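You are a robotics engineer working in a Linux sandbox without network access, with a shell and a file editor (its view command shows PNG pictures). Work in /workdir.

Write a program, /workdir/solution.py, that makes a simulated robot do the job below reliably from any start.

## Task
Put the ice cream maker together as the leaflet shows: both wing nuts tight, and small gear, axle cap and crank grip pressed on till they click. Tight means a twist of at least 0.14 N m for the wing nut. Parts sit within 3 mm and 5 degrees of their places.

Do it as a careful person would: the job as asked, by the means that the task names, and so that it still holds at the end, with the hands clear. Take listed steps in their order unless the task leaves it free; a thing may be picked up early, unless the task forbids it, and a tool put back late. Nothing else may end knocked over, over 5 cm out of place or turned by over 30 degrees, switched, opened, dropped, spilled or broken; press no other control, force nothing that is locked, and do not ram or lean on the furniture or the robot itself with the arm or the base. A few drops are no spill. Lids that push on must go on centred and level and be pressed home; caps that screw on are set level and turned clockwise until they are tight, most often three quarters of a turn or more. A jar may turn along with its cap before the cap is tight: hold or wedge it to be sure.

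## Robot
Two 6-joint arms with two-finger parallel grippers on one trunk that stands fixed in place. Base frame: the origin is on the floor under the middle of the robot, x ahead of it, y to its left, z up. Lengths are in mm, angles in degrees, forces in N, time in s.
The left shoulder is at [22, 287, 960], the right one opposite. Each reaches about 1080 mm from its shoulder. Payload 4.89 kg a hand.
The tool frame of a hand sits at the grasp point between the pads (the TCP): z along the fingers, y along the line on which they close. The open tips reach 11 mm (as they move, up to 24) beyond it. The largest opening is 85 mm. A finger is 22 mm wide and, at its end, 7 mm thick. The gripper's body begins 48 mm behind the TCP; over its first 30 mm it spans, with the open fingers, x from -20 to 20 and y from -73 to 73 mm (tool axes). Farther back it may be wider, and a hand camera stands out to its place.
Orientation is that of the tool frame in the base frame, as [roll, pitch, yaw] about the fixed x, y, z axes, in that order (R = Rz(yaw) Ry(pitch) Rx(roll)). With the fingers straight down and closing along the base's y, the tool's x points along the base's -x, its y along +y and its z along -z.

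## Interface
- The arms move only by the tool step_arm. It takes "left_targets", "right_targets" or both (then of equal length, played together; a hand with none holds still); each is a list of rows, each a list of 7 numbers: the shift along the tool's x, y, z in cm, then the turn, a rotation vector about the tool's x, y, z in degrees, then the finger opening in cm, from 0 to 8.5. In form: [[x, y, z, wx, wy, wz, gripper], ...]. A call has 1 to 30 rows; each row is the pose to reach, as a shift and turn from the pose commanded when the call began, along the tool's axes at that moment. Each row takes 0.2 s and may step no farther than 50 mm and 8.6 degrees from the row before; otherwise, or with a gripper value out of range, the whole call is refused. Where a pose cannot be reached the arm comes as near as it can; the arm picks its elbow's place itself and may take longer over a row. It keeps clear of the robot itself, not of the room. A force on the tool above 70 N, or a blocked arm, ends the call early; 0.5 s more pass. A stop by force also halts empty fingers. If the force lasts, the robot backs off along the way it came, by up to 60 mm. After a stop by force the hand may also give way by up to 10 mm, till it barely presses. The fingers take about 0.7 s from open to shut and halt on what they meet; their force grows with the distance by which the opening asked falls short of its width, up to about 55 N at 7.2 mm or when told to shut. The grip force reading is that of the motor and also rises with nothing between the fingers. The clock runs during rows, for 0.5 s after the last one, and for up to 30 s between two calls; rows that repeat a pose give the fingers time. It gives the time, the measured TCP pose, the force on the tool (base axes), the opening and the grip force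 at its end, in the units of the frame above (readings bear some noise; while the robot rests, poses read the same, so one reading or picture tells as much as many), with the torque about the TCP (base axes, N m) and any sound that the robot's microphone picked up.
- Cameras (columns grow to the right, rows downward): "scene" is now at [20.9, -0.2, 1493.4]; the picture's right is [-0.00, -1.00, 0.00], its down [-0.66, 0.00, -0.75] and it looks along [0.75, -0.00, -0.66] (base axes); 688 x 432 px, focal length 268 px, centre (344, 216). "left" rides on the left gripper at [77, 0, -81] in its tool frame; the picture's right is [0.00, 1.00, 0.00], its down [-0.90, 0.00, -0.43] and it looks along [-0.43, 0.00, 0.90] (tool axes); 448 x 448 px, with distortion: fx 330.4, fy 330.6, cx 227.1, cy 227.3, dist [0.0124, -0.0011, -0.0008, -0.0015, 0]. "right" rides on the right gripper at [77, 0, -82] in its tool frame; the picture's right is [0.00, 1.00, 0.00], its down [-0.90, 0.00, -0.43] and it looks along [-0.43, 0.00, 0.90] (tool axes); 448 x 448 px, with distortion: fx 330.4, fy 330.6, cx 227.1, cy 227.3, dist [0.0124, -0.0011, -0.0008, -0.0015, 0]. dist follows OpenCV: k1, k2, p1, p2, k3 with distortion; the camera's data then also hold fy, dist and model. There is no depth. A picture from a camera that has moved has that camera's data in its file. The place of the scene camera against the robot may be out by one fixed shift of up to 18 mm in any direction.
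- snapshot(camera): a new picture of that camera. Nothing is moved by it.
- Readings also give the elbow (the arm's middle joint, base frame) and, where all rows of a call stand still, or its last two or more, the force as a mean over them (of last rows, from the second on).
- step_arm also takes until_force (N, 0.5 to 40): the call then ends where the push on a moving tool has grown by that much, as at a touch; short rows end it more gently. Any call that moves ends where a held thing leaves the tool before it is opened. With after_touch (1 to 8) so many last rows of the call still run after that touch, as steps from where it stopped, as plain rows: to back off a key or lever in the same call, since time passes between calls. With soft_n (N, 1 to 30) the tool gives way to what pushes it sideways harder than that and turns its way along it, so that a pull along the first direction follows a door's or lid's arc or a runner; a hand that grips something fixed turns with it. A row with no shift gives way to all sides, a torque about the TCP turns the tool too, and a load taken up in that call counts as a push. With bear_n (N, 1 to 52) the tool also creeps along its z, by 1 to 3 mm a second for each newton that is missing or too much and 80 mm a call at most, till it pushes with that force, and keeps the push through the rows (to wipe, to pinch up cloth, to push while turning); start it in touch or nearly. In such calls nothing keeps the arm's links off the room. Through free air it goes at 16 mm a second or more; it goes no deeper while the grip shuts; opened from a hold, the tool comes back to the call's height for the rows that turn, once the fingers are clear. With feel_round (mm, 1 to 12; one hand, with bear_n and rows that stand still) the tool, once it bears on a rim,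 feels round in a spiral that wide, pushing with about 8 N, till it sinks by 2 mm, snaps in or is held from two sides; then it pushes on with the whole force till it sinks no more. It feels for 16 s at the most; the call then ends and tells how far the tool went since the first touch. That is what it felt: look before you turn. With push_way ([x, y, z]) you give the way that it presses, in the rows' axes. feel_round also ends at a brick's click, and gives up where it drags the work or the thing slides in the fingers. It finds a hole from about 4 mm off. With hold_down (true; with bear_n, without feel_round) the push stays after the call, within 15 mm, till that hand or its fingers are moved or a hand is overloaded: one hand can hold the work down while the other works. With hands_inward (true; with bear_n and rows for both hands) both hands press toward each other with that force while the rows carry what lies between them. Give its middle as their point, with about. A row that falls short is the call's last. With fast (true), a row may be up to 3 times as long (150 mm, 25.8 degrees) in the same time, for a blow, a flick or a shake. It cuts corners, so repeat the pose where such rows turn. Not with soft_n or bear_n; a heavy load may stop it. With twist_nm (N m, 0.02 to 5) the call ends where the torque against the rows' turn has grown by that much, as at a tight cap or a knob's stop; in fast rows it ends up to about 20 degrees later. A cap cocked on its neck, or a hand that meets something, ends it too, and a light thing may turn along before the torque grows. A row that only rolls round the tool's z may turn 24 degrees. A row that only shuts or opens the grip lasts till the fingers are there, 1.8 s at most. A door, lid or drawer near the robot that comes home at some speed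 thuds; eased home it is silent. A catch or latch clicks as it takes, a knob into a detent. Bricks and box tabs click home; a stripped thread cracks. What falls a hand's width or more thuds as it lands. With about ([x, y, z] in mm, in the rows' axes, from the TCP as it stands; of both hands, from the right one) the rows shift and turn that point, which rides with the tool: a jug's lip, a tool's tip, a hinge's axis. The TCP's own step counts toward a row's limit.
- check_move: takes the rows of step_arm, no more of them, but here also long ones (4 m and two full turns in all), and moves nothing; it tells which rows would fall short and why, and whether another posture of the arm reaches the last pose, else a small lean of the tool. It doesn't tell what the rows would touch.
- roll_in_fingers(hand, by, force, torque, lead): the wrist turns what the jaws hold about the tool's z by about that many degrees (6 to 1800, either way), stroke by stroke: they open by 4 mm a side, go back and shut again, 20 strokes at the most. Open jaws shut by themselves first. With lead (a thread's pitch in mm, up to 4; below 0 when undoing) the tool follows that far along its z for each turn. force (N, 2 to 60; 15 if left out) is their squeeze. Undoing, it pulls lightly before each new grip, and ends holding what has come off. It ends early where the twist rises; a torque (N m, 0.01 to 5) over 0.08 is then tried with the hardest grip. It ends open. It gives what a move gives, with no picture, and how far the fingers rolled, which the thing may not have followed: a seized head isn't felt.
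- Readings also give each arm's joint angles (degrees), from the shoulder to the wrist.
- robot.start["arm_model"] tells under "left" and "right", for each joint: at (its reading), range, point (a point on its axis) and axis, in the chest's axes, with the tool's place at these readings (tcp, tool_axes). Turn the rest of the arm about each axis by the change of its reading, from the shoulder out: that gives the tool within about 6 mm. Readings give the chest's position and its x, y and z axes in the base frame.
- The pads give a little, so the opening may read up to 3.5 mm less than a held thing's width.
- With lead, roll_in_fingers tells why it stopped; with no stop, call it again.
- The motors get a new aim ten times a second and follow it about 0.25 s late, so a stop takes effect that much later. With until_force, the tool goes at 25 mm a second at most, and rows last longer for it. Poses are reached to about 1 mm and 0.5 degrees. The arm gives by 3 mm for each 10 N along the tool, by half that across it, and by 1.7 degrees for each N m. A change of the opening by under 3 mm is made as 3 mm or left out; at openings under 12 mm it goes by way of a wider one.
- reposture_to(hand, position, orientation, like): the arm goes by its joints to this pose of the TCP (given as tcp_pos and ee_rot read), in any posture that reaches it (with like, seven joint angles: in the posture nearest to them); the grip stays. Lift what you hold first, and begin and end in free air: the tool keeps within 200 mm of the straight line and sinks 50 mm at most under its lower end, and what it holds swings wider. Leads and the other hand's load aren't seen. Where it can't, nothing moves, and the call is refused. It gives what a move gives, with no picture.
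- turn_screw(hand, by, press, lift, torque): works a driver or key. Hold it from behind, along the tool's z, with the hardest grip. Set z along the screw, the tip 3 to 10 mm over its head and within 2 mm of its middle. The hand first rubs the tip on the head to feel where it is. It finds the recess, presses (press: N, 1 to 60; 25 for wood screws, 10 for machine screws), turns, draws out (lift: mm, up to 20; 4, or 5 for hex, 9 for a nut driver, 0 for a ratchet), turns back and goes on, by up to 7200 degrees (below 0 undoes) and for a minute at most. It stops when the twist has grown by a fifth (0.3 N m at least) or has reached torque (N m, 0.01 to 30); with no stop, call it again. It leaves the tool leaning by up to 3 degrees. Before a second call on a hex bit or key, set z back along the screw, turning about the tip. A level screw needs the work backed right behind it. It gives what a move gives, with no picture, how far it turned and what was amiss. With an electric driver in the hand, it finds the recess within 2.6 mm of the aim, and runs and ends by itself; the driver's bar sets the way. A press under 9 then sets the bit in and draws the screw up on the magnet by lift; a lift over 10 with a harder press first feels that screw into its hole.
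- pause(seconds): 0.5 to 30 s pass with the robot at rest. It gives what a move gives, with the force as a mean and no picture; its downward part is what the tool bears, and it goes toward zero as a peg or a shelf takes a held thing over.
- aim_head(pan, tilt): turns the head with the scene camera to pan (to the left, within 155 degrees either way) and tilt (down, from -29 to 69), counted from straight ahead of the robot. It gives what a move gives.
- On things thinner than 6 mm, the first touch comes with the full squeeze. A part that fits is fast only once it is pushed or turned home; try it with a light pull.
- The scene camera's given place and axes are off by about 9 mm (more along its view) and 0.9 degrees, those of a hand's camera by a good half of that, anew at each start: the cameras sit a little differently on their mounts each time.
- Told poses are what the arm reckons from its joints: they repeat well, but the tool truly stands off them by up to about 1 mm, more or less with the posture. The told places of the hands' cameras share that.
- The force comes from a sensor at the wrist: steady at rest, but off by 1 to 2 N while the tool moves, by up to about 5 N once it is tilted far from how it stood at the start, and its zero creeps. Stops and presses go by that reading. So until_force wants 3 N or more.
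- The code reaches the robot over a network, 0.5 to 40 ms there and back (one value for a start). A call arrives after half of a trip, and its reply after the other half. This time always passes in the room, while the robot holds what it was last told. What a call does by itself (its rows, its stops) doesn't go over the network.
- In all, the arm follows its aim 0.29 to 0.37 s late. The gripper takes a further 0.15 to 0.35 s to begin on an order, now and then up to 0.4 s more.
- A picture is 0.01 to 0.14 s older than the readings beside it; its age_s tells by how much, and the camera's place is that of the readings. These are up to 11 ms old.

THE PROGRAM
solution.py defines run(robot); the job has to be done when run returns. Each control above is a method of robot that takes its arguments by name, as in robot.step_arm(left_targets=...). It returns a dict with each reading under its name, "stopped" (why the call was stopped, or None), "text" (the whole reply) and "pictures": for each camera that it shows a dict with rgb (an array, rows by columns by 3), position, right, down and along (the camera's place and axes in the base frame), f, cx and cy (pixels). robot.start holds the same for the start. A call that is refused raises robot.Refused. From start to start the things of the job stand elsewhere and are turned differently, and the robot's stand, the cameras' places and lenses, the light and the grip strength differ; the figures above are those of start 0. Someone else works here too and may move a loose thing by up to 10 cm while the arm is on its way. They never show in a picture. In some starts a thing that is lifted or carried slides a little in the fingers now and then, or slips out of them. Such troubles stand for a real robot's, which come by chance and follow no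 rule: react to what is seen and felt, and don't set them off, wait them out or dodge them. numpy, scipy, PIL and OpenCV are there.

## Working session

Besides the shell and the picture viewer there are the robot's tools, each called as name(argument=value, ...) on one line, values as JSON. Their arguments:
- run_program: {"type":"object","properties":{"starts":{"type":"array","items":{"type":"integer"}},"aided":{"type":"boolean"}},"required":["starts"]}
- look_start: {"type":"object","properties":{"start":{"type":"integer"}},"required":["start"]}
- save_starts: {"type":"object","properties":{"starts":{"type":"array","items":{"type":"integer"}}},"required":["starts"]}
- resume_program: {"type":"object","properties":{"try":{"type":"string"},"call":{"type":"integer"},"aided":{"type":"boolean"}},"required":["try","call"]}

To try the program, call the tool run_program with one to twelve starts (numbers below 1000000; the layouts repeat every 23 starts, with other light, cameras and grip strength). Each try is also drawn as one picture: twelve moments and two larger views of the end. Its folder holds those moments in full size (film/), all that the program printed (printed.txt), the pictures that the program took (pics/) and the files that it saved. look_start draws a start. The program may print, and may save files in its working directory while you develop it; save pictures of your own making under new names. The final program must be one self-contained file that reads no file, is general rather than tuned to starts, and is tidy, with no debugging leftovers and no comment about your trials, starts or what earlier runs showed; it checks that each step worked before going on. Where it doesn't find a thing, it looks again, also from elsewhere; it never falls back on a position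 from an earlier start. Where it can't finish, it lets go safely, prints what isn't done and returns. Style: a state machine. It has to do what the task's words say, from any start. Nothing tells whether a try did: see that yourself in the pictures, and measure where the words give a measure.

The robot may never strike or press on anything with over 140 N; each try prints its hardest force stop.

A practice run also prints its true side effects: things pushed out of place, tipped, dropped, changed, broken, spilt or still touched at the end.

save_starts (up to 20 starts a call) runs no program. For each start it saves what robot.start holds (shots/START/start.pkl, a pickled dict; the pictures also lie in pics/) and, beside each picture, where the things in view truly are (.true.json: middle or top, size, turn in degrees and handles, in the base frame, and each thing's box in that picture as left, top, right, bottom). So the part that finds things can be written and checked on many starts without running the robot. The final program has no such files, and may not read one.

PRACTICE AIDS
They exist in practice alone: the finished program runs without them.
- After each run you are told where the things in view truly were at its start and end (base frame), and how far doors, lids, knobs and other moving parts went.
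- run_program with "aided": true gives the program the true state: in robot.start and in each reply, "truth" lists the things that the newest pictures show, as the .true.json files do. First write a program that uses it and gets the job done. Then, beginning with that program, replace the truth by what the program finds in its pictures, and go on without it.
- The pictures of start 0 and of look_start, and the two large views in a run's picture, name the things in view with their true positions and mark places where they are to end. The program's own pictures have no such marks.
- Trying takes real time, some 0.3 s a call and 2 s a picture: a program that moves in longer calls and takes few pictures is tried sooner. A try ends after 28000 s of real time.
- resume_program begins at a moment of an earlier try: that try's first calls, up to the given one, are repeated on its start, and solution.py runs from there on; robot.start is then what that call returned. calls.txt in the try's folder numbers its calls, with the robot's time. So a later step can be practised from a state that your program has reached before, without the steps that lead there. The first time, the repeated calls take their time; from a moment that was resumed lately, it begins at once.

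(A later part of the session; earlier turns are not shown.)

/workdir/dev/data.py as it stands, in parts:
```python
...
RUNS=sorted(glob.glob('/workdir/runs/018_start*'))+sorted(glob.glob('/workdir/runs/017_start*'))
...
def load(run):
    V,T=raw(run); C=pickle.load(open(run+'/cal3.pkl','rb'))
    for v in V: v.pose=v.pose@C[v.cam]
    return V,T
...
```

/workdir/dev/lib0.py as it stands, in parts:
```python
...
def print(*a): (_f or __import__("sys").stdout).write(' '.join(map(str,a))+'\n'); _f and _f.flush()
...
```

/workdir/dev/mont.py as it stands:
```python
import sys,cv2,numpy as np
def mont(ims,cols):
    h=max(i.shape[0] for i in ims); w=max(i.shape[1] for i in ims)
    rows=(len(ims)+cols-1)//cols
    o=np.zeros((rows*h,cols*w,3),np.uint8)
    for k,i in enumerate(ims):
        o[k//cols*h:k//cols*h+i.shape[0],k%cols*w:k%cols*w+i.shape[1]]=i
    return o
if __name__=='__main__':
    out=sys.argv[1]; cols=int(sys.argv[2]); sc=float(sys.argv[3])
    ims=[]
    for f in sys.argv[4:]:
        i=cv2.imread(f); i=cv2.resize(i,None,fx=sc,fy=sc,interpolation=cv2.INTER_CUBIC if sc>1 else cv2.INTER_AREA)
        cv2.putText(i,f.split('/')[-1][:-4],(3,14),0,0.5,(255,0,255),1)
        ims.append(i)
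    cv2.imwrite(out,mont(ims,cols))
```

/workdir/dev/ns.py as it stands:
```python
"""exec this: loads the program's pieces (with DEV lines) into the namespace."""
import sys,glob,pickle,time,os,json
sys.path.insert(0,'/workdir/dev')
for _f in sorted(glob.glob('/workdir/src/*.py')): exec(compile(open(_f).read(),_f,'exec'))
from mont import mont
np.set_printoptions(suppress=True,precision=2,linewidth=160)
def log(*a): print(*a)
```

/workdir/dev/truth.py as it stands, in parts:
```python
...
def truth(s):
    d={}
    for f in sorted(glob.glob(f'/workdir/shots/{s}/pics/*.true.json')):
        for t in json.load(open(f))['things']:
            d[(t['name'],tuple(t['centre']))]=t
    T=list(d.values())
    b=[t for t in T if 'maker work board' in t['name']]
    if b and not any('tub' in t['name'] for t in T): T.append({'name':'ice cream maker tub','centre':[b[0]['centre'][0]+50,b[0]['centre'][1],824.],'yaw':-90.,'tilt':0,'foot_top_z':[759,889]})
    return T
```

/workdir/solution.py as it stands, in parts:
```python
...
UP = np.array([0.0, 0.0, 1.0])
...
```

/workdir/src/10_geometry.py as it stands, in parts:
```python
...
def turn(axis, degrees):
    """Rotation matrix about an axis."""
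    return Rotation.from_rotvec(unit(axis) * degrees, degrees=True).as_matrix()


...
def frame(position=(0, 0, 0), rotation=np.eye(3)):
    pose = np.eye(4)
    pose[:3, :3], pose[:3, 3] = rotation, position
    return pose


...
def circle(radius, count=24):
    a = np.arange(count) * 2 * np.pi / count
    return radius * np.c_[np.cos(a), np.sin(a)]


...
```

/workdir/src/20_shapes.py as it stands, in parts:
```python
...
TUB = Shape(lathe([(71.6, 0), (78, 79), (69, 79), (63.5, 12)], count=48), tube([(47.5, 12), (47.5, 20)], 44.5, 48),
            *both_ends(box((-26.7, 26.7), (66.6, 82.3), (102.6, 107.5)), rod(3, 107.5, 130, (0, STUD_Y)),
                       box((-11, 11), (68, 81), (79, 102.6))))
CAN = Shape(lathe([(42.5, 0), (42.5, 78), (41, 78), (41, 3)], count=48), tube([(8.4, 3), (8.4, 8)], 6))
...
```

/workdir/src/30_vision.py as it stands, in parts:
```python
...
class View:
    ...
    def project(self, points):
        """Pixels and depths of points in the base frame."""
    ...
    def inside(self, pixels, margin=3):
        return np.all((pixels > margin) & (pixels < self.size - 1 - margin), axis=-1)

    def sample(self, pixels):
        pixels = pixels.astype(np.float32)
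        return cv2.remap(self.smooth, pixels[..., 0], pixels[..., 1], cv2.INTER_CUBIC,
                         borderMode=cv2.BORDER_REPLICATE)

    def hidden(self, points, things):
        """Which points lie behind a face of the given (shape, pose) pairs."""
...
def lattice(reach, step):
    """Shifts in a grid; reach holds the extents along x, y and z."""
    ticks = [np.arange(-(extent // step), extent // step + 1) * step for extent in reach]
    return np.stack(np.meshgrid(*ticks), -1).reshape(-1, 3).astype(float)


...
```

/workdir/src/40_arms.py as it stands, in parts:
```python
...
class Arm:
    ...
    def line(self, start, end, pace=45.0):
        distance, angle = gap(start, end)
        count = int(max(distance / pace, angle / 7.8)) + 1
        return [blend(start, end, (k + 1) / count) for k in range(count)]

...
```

View /workdir/dev/m.png

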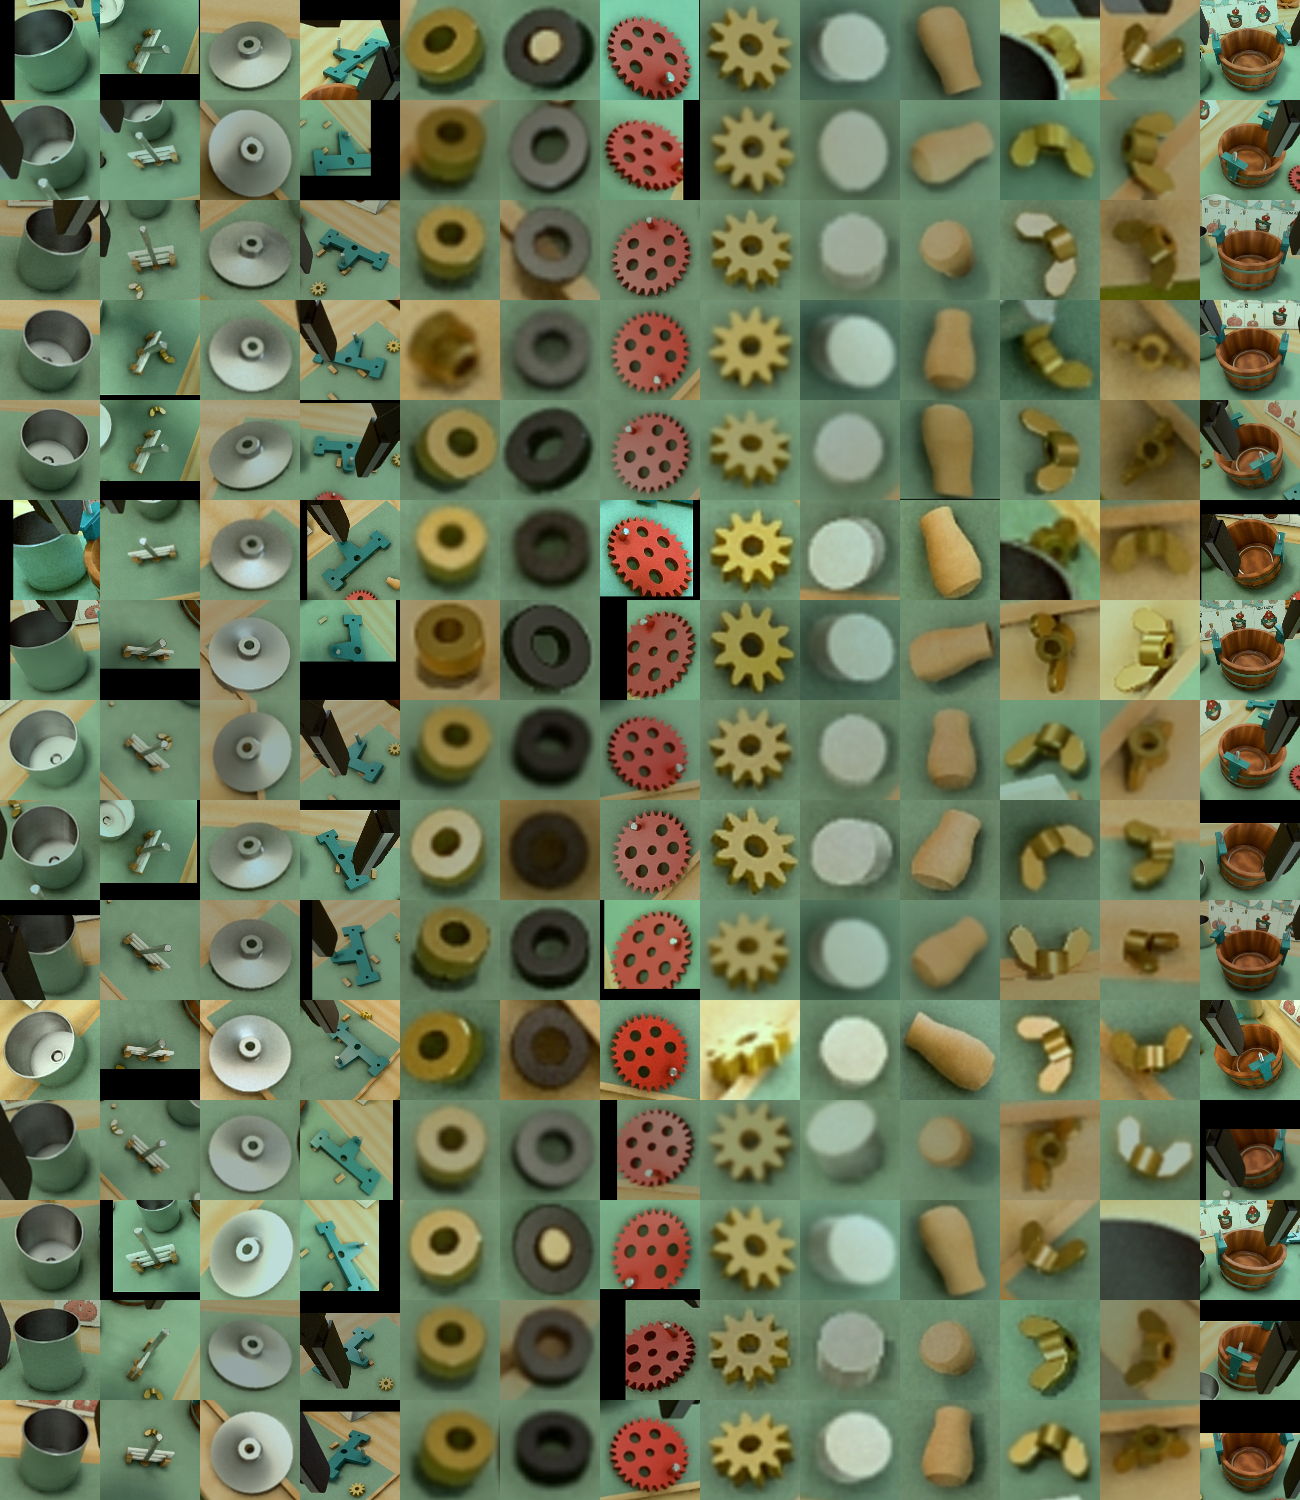

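```bash
cd /workdir && cat > /tmp/t.py <<'E'
exec(open('/workdir/dev/ns.py').read()); exec(open('/workdir/dev/data.py').read())
COL={}; rng=np.random.default_rng(0)
def add(k,v,P):
    px,_=v.project(P); ok=v.inside(px); ok[ok]=~v.hidden(P[ok],v.blockers+v.tall)
    if ok.sum(): COL.setdefault(k,[]).append(np.log((v.sample(px[ok][None])[0].clip(0)+8)/(v.mat+8)))
def ring(c,r0,r1,z,n=30):
    a=rng.random(n)*7; r=rng.uniform(r0,r1,n); return np.c_[c[0]+r*np.cos(a),c[1]+r*np.sin(a),np.full(n,z)]
for run in RUNS:
    V,T=load(run); b=np.array([*T['board']['centre'][:2],759.]); G=b+lattice((130,400,0),10)
    for v in V:
        px,_=v.project(G); ok=v.inside(px); ok[ok]=~v.hidden(G[ok],v.blockers); c=v.sample(px[ok][None])[0]
        l=np.log(c.clip(0)+8); g=(l[:,1]-l[:,0]>np.median(l[:,1]-l[:,0])-.03)
        v.mat=np.median(c[g],0); v.tall=[(s,frame([*T[k]['centre'][:2],759])) for k,s in(('can',CAN),('tub',TUB))]
        m=np.c_[b[0]+rng.uniform(-140,140,200),b[1]+rng.uniform(-410,410,200),np.full(200,759)]
        m=m[np.min([np.linalg.norm(m[:,:2]-t['centre'][:2],axis=1)-max(t['size'][:2])*.6-25 for k,t in T.items() if k in('can dasher cover bridge bush spacer wheel gear cap grip nut0 nut1 tub').split()],0)>0]; add('mat',v,m)
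        add('wood',v,np.c_[b[0]+rng.choice([-1,1],40)*rng.uniform(158,185,40),b[1]+rng.uniform(-410,410,40),np.full(40,750)])
        for k,r0,r1,z in(('bush',6.5,10.5,15),('spacer',6.5,10.5,8),('wheel',32,37,10),('gear',6.5,11,10),('cap',0,6,12),('cover',15,40,9)):
            if k in T and not T[k]['tilt']: add(k,v,ring(T[k]['centre'],r0,r1,T[k]['foot_top_z'][0]+z))
        add('grip',v,T['grip']['centre']+rng.normal(size=(30,3))*3)
        for k in('nut0','nut1'):
            if k in T and T[k]['centre'][2]>764 and abs(T[k]['centre'][0]-b[0])<120:
                add('nut',v,T[k]['centre']+rng.normal(size=(40,3))*(8,8,2))
        v.tall=[]; add('can',v,ring(T['can']['centre'],0,36,837)); add('tub',v,ring(T['tub']['centre'],0,60,835))
        t=T['bridge']; add('bridge',v,t['centre']+np.c_[rng.uniform(-70,70,30),rng.uniform(-28,-15,30),np.full(30,-12)]@turn(UP,t['yaw']).T)
COL={k:np.vstack(c) for k,c in COL.items()}; pickle.dump(COL,open('/tmp/col.pkl','wb')); ims=[]
for k,c in COL.items():
    u,w,l=c[:,0]-c[:,1],c[:,2]-c[:,1],c[:,1]
    print(k,len(c),*[np.percentile(x,[10,50,90]) for x in(u,w,l)])
    im=np.full((260,520,3),255,np.uint8)
    for i in rng.permutation(len(c))[:1500]:
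        col=tuple(np.clip(np.exp(c[i])*(110,140,110),0,255)[::-1].tolist())
        cv2.circle(im,(int(100+u[i]*100),int(60-w[i]*100)),1,col,-1); cv2.circle(im,(int(420+l[i]*80),int(60-w[i]*100)),1,col,-1)
    for g in(-1.5,-1,-.5,0): cv2.line(im,(0,int(60-g*100)),(520,int(60-g*100)),(200,200,200),1)
    for g in(0,50,100,150,200,340,420): cv2.line(im,(g,0),(g,260),(200,200,200),1)
    cv2.putText(im,k,(3,14),0,.5,(255,0,255),1); ims.append(im)
cv2.imwrite('dev/m.png',mont(ims,3))
E
python /tmp/t.py
```

```text
mat 6704 [-0.02 -0.    0.01] [-0.02  0.    0.02] [-0.05  0.02  0.09]
wood 3033 [0.26 0.33 0.39] [-0.24 -0.1  -0.02] [-0.06  0.05  0.18]
wheel 2886 [0.62 0.98 1.33] [-0.12  0.08  0.12] [-0.9  -0.61 -0.25]
can 2791 [0.15 0.19 0.24] [0.05 0.11 0.16] [-1.32 -0.8   0.14]
tub 2810 [0.71 0.9  1.02] [-1.27 -0.96 -0.25] [-1.73 -1.21 -0.62]
bridge 3265 [-0.63 -0.48 -0.15] [0.12 0.16 0.2 ] [-0.65 -0.15  0.04]
cover 2528 [0.14 0.17 0.21] [0.06 0.11 0.19] [-0.36 -0.05  0.28]
spacer 2818 [0.2  0.25 0.37] [-0.11  0.05  0.11] [-1.43 -0.97 -0.34]
bush 2865 [0.23 0.37 0.42] [-0.93 -0.52  0.03] [-0.56 -0.15  0.18]
nut 3922 [0.   0.24 0.4 ] [-0.93 -0.25 -0.01] [-0.79 -0.26 -0.  ]
gear 2887 [0.24 0.29 0.33] [-0.41 -0.21 -0.11] [0.03 0.08 0.17]
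cap 2690 [0.13 0.16 0.19] [0.11 0.13 0.15] [0.15 0.2  0.36]
grip 3140 [0.34 0.4  0.44] [-0.35 -0.22 -0.11] [-0.23 -0.05  0.08]
```

View /workdir/dev/m.png

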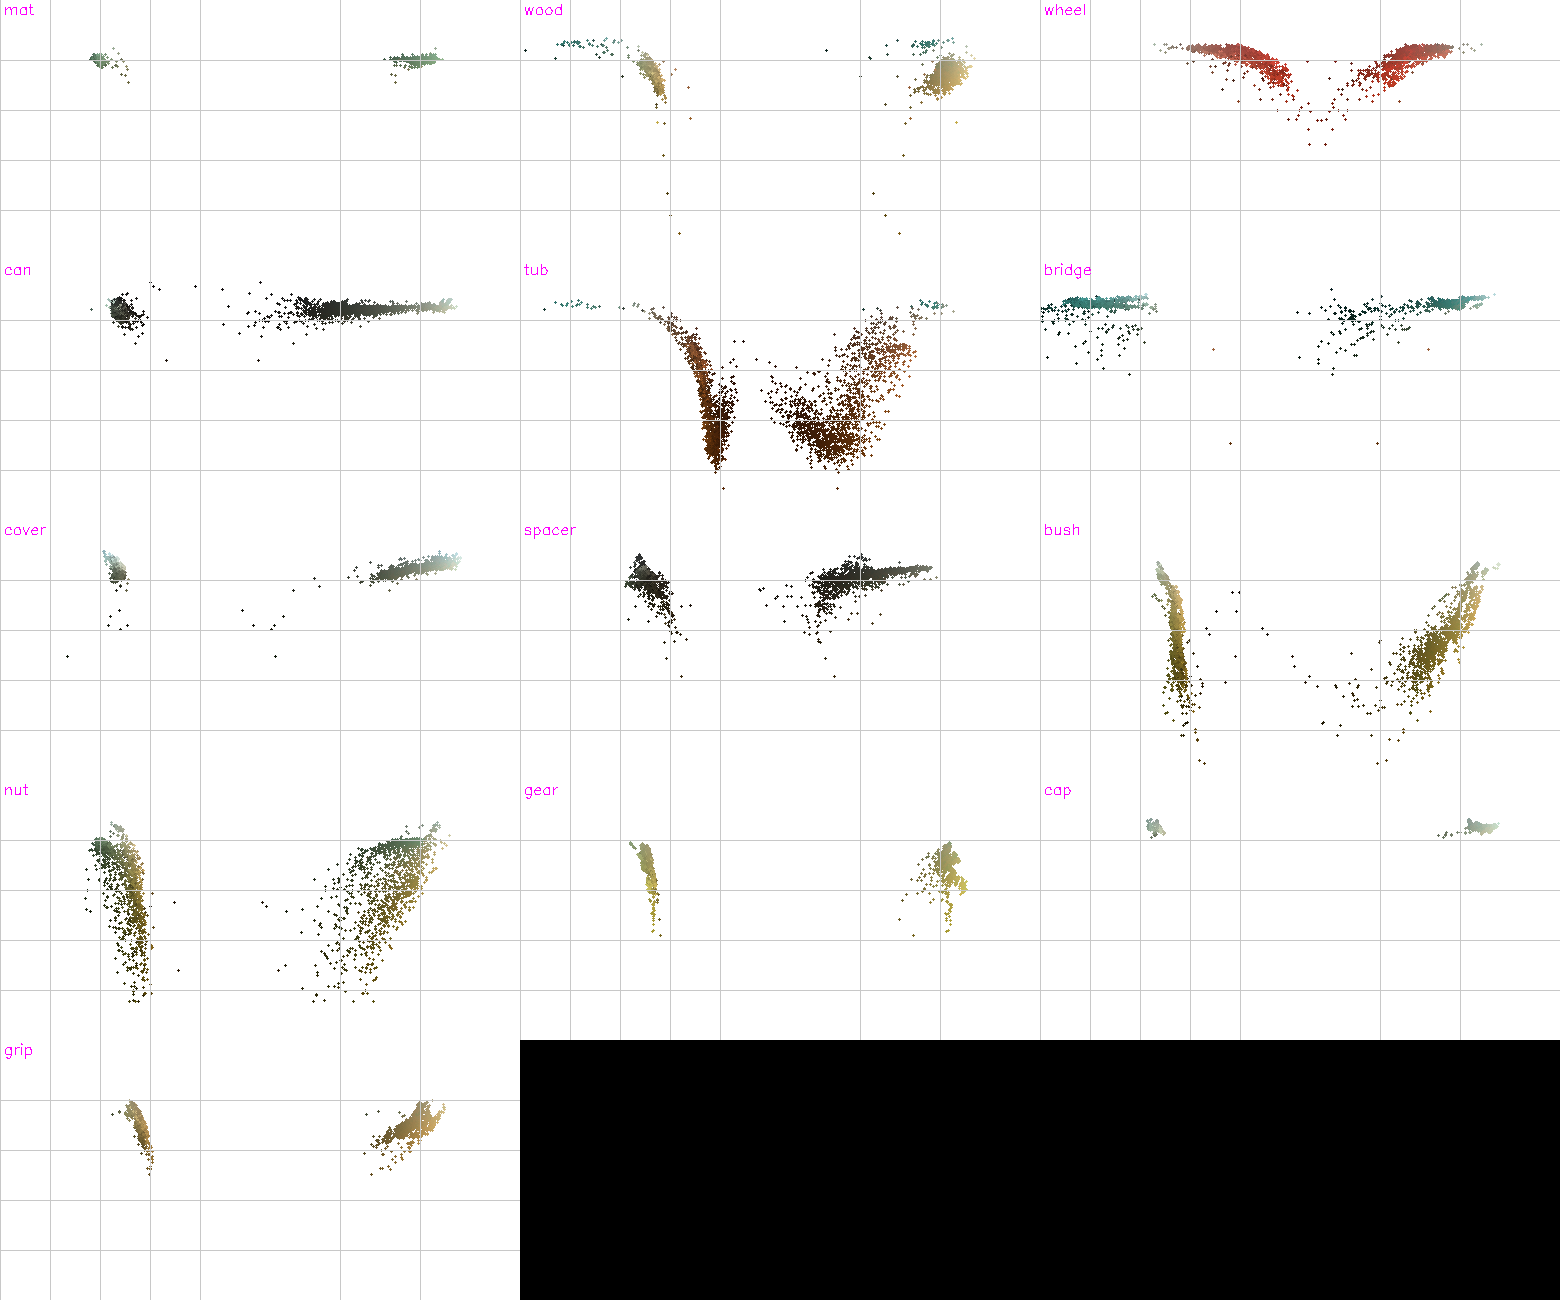

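```bash
cd /workdir && ls -la . src dev && cat src/00_head.py src/10_geometry.py
```

```text
.:
total 68
drwxr-xr-x  8 agent agent  4096 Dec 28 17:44 .
drwxr-xr-x 22 root  root   4096 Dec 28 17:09 ..
drwxr-xr-x  2 agent agent  4096 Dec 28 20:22 dev
drwxr-xr-x  2 agent agent  4096 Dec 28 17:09 pics
drwxr-xr-x 32 agent agent  4096 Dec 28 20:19 runs
drwxr-xr-x 42 agent agent  4096 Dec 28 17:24 shots
-rw-r--r--  1 agent agent 26105 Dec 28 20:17 solution.py
drwxr-xr-x  2 agent agent  4096 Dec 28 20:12 src
drwxr-xr-x  3 agent agent  4096 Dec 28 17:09 start0

dev:
total 6092
drwxr-xr-x 2 agent agent    4096 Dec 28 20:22 .
drwxr-xr-x 8 agent agent    4096 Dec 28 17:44 ..
-rw-r--r-- 1 agent agent    1970 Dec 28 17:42 ba.py
-rw-r--r-- 1 agent agent    1690 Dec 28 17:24 base0.py
-rw-r--r-- 1 agent agent    3284 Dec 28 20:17 collect.py
-rw-r--r-- 1 agent agent    1322 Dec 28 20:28 data.py
-rw-r--r-- 1 agent agent    2877 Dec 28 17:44 g1.py
-rw-r--r-- 1 agent agent    2604 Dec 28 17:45 g2.py
-rw-r--r-- 1 agent agent    1003 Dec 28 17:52 g3.py
-rw-r--r-- 1 agent agent    2876 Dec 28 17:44 geo.py
-rw-r--r-- 1 agent agent     133 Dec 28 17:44 head.py
-rw-r--r-- 1 agent agent    5029 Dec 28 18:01 lib0.py
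-rw-r--r-- 1 agent agent  239734 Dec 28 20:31 m.png
-rw-r--r-- 1 agent agent 1882505 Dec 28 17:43 m1.png
-rw-r--r-- 1 agent agent 4033388 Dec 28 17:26 m2.png
-rw-r--r-- 1 agent agent    1941 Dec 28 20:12 mock.py
-rw-r--r-- 1 agent agent     682 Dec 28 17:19 mont.py
-rw-r--r-- 1 agent agent     348 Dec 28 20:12 ns.py
-rw-r--r-- 1 agent agent     879 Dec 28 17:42 show.py
-rw-r--r-- 1 agent agent     491 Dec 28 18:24 truth.py
-rw-r--r-- 1 agent agent    1393 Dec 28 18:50 x0.py

src:
total 44
drwxr-xr-x 2 agent agent  4096 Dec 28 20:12 .
drwxr-xr-x 8 agent agent  4096 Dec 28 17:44 ..
-rw-r--r-- 1 agent agent   622 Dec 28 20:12 00_head.py
-rw-r--r-- 1 agent agent  4369 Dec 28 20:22 10_geometry.py
-rw-r--r-- 1 agent agent  3875 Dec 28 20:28 20_shapes.py
-rw-r--r-- 1 agent agent 11652 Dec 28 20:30 30_vision.py
-rw-r--r-- 1 agent agent  7774 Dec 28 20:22 40_arms.py
"""Puts the ice cream maker together with two arms.

The hand cameras survey the table, calibrate themselves from these pictures and find the parts by
fitting models to their outlines. A state machine then takes the parts in the leaflet's order: it
looks closely, plans a grasp, stands the part up first where need be, lines it up by sight, feels it
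into place, screws or presses it fast and checks the result. Lengths are in mm, angles in degrees.
"""
import itertools
from collections import namedtuple

import cv2
import numpy as np
from scipy.optimize import least_squares
from scipy.spatial.transform import Rotation
# ---------------------------------------------------------------- geometry

UP = np.array([0.0, 0.0, 1.0])


def unit(v):
    v = np.asarray(v, float)
    return v / np.maximum(np.linalg.norm(v, axis=-1, keepdims=True), 1e-12)


def dot(a, b):
    return np.sum(a * b, axis=-1)


def turn(axis, degrees):
    """Rotation matrix about an axis."""
    return Rotation.from_rotvec(unit(axis) * degrees, degrees=True).as_matrix()


def rotvec(matrix):
    return Rotation.from_matrix(matrix).as_rotvec(degrees=True)


def angle_between(a, b):
    return np.degrees(np.arccos(np.clip(unit(a) @ unit(b), -1, 1)))


def swing(a, b):
    """The shortest rotation that takes direction a to direction b."""
    axis = np.cross(a, b)
    if np.linalg.norm(axis) < 1e-9:
        axis = np.cross(a, (0.3, 0.5, 0.8))
    return turn(axis, angle_between(a, b))


def heading(v):
    return np.degrees(np.arctan2(v[1], v[0]))


def wrap(degrees, period=360.0):
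    return (degrees + period / 2) % period - period / 2


def frame(position=(0, 0, 0), rotation=np.eye(3)):
    pose = np.eye(4)
    pose[:3, :3], pose[:3, 3] = rotation, position
    return pose


def inverse(pose):
    return frame(-pose[:3, :3].T @ pose[:3, 3], pose[:3, :3].T)


def apply(pose, points):
    return np.asarray(points, float) @ pose[:3, :3].T + pose[:3, 3]


def shifted(pose, shift):
    return frame(pose[:3, 3] + shift, pose[:3, :3])


def turned(pose, rotation, about):
    return frame(about + rotation @ (pose[:3, 3] - about), rotation @ pose[:3, :3])


def tilt_of(pose):
    return angle_between(pose[:3, 2], UP)


def circle(radius, count=24):
    a = np.arange(count) * 2 * np.pi / count
    return radius * np.c_[np.cos(a), np.sin(a)]


def loft(rings, closed=False):
    """Vertices and triangles of the skin over rings of equally many points."""
    rings = np.asarray(rings, float)
    count, n = rings.shape[:2]
    i, j = np.arange(n), (np.arange(n) + 1) % n
    faces = []
    for k in range(count if closed else count - 1):
        a, b = k * n, (k + 1) % count * n
        faces += [np.c_[a + i, a + j, b + j], np.c_[a + i, b + j, b + i]]
    vertices = rings.reshape(-1, 3)
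    if not closed:
        low, top = np.full(n, len(vertices)), (count - 1) * n
        faces += [np.c_[low, j, i], np.c_[low + 1, top + i, top + j]]
        vertices = np.vstack([vertices, rings[0].mean(0), rings[-1].mean(0)])
    return vertices, np.vstack(faces)


def lathe(profile, at=(0, 0), closed=False, count=24):
    """A round solid from (radius, height) pairs that run up its outside."""
    return loft([np.c_[circle(r, count) + at, np.full(count, z)] for r, z in profile], closed)


def rod(radius, low, high, at=(0, 0), count=16):
    return lathe([(radius, low), (radius, high)], at, count=count)


def prism(outline, low, high, hub=None):
    """A solid over a counter-clockwise outline that is star-shaped about the hub or its mean."""
    vertices, faces = loft([np.c_[outline, np.full(len(outline), z)] for z in (low, high)])
    if hub is not None:
        vertices[-2:, :2] = hub
    return vertices, faces


def box(x, y, z):
    (x0, x1), (y0, y1) = sorted(x), sorted(y)
    return prism([(x0, y0), (x1, y0), (x1, y1), (x0, y1)], *z)


def placed(solid, pose):
    return apply(pose, solid[0]), solid[1]


class Shape:
    """A union of solids, with the edges that can show as lines in a picture."""

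    def __init__(self, *solids):
        starts = np.cumsum([0] + [len(v) for v, _ in solids])
        self.vertices = np.vstack([v for v, _ in solids])
        self.faces = np.vstack([f + s for (_, f), s in zip(solids, starts)])
        a, b, c = self.vertices[self.faces.T]
        self.normals = unit(np.cross(b - a, c - a))
        pairs = np.sort(np.vstack([self.faces[:, k] for k in ([0, 1], [1, 2], [2, 0])]), axis=1)
        order = np.lexsort(pairs.T)
        sides = (order % len(self.faces)).reshape(-1, 2)
        bend = np.einsum('ij,ij->i', *self.normals[sides.T])
        bent = bend < 0.9999
        self.edges, self.sides, self.sharp = pairs[order[::2]][bent], sides[bent], bend[bent] < 0.72
        self.middle = (self.vertices.min(0) + self.vertices.max(0)) / 2
        self.radius = np.linalg.norm(self.vertices - self.middle, axis=1).max()

    def facing(self, eye):
        return np.einsum('ij,ij->i', self.normals, eye - self.vertices[self.faces[:, 0]]) > 0
```

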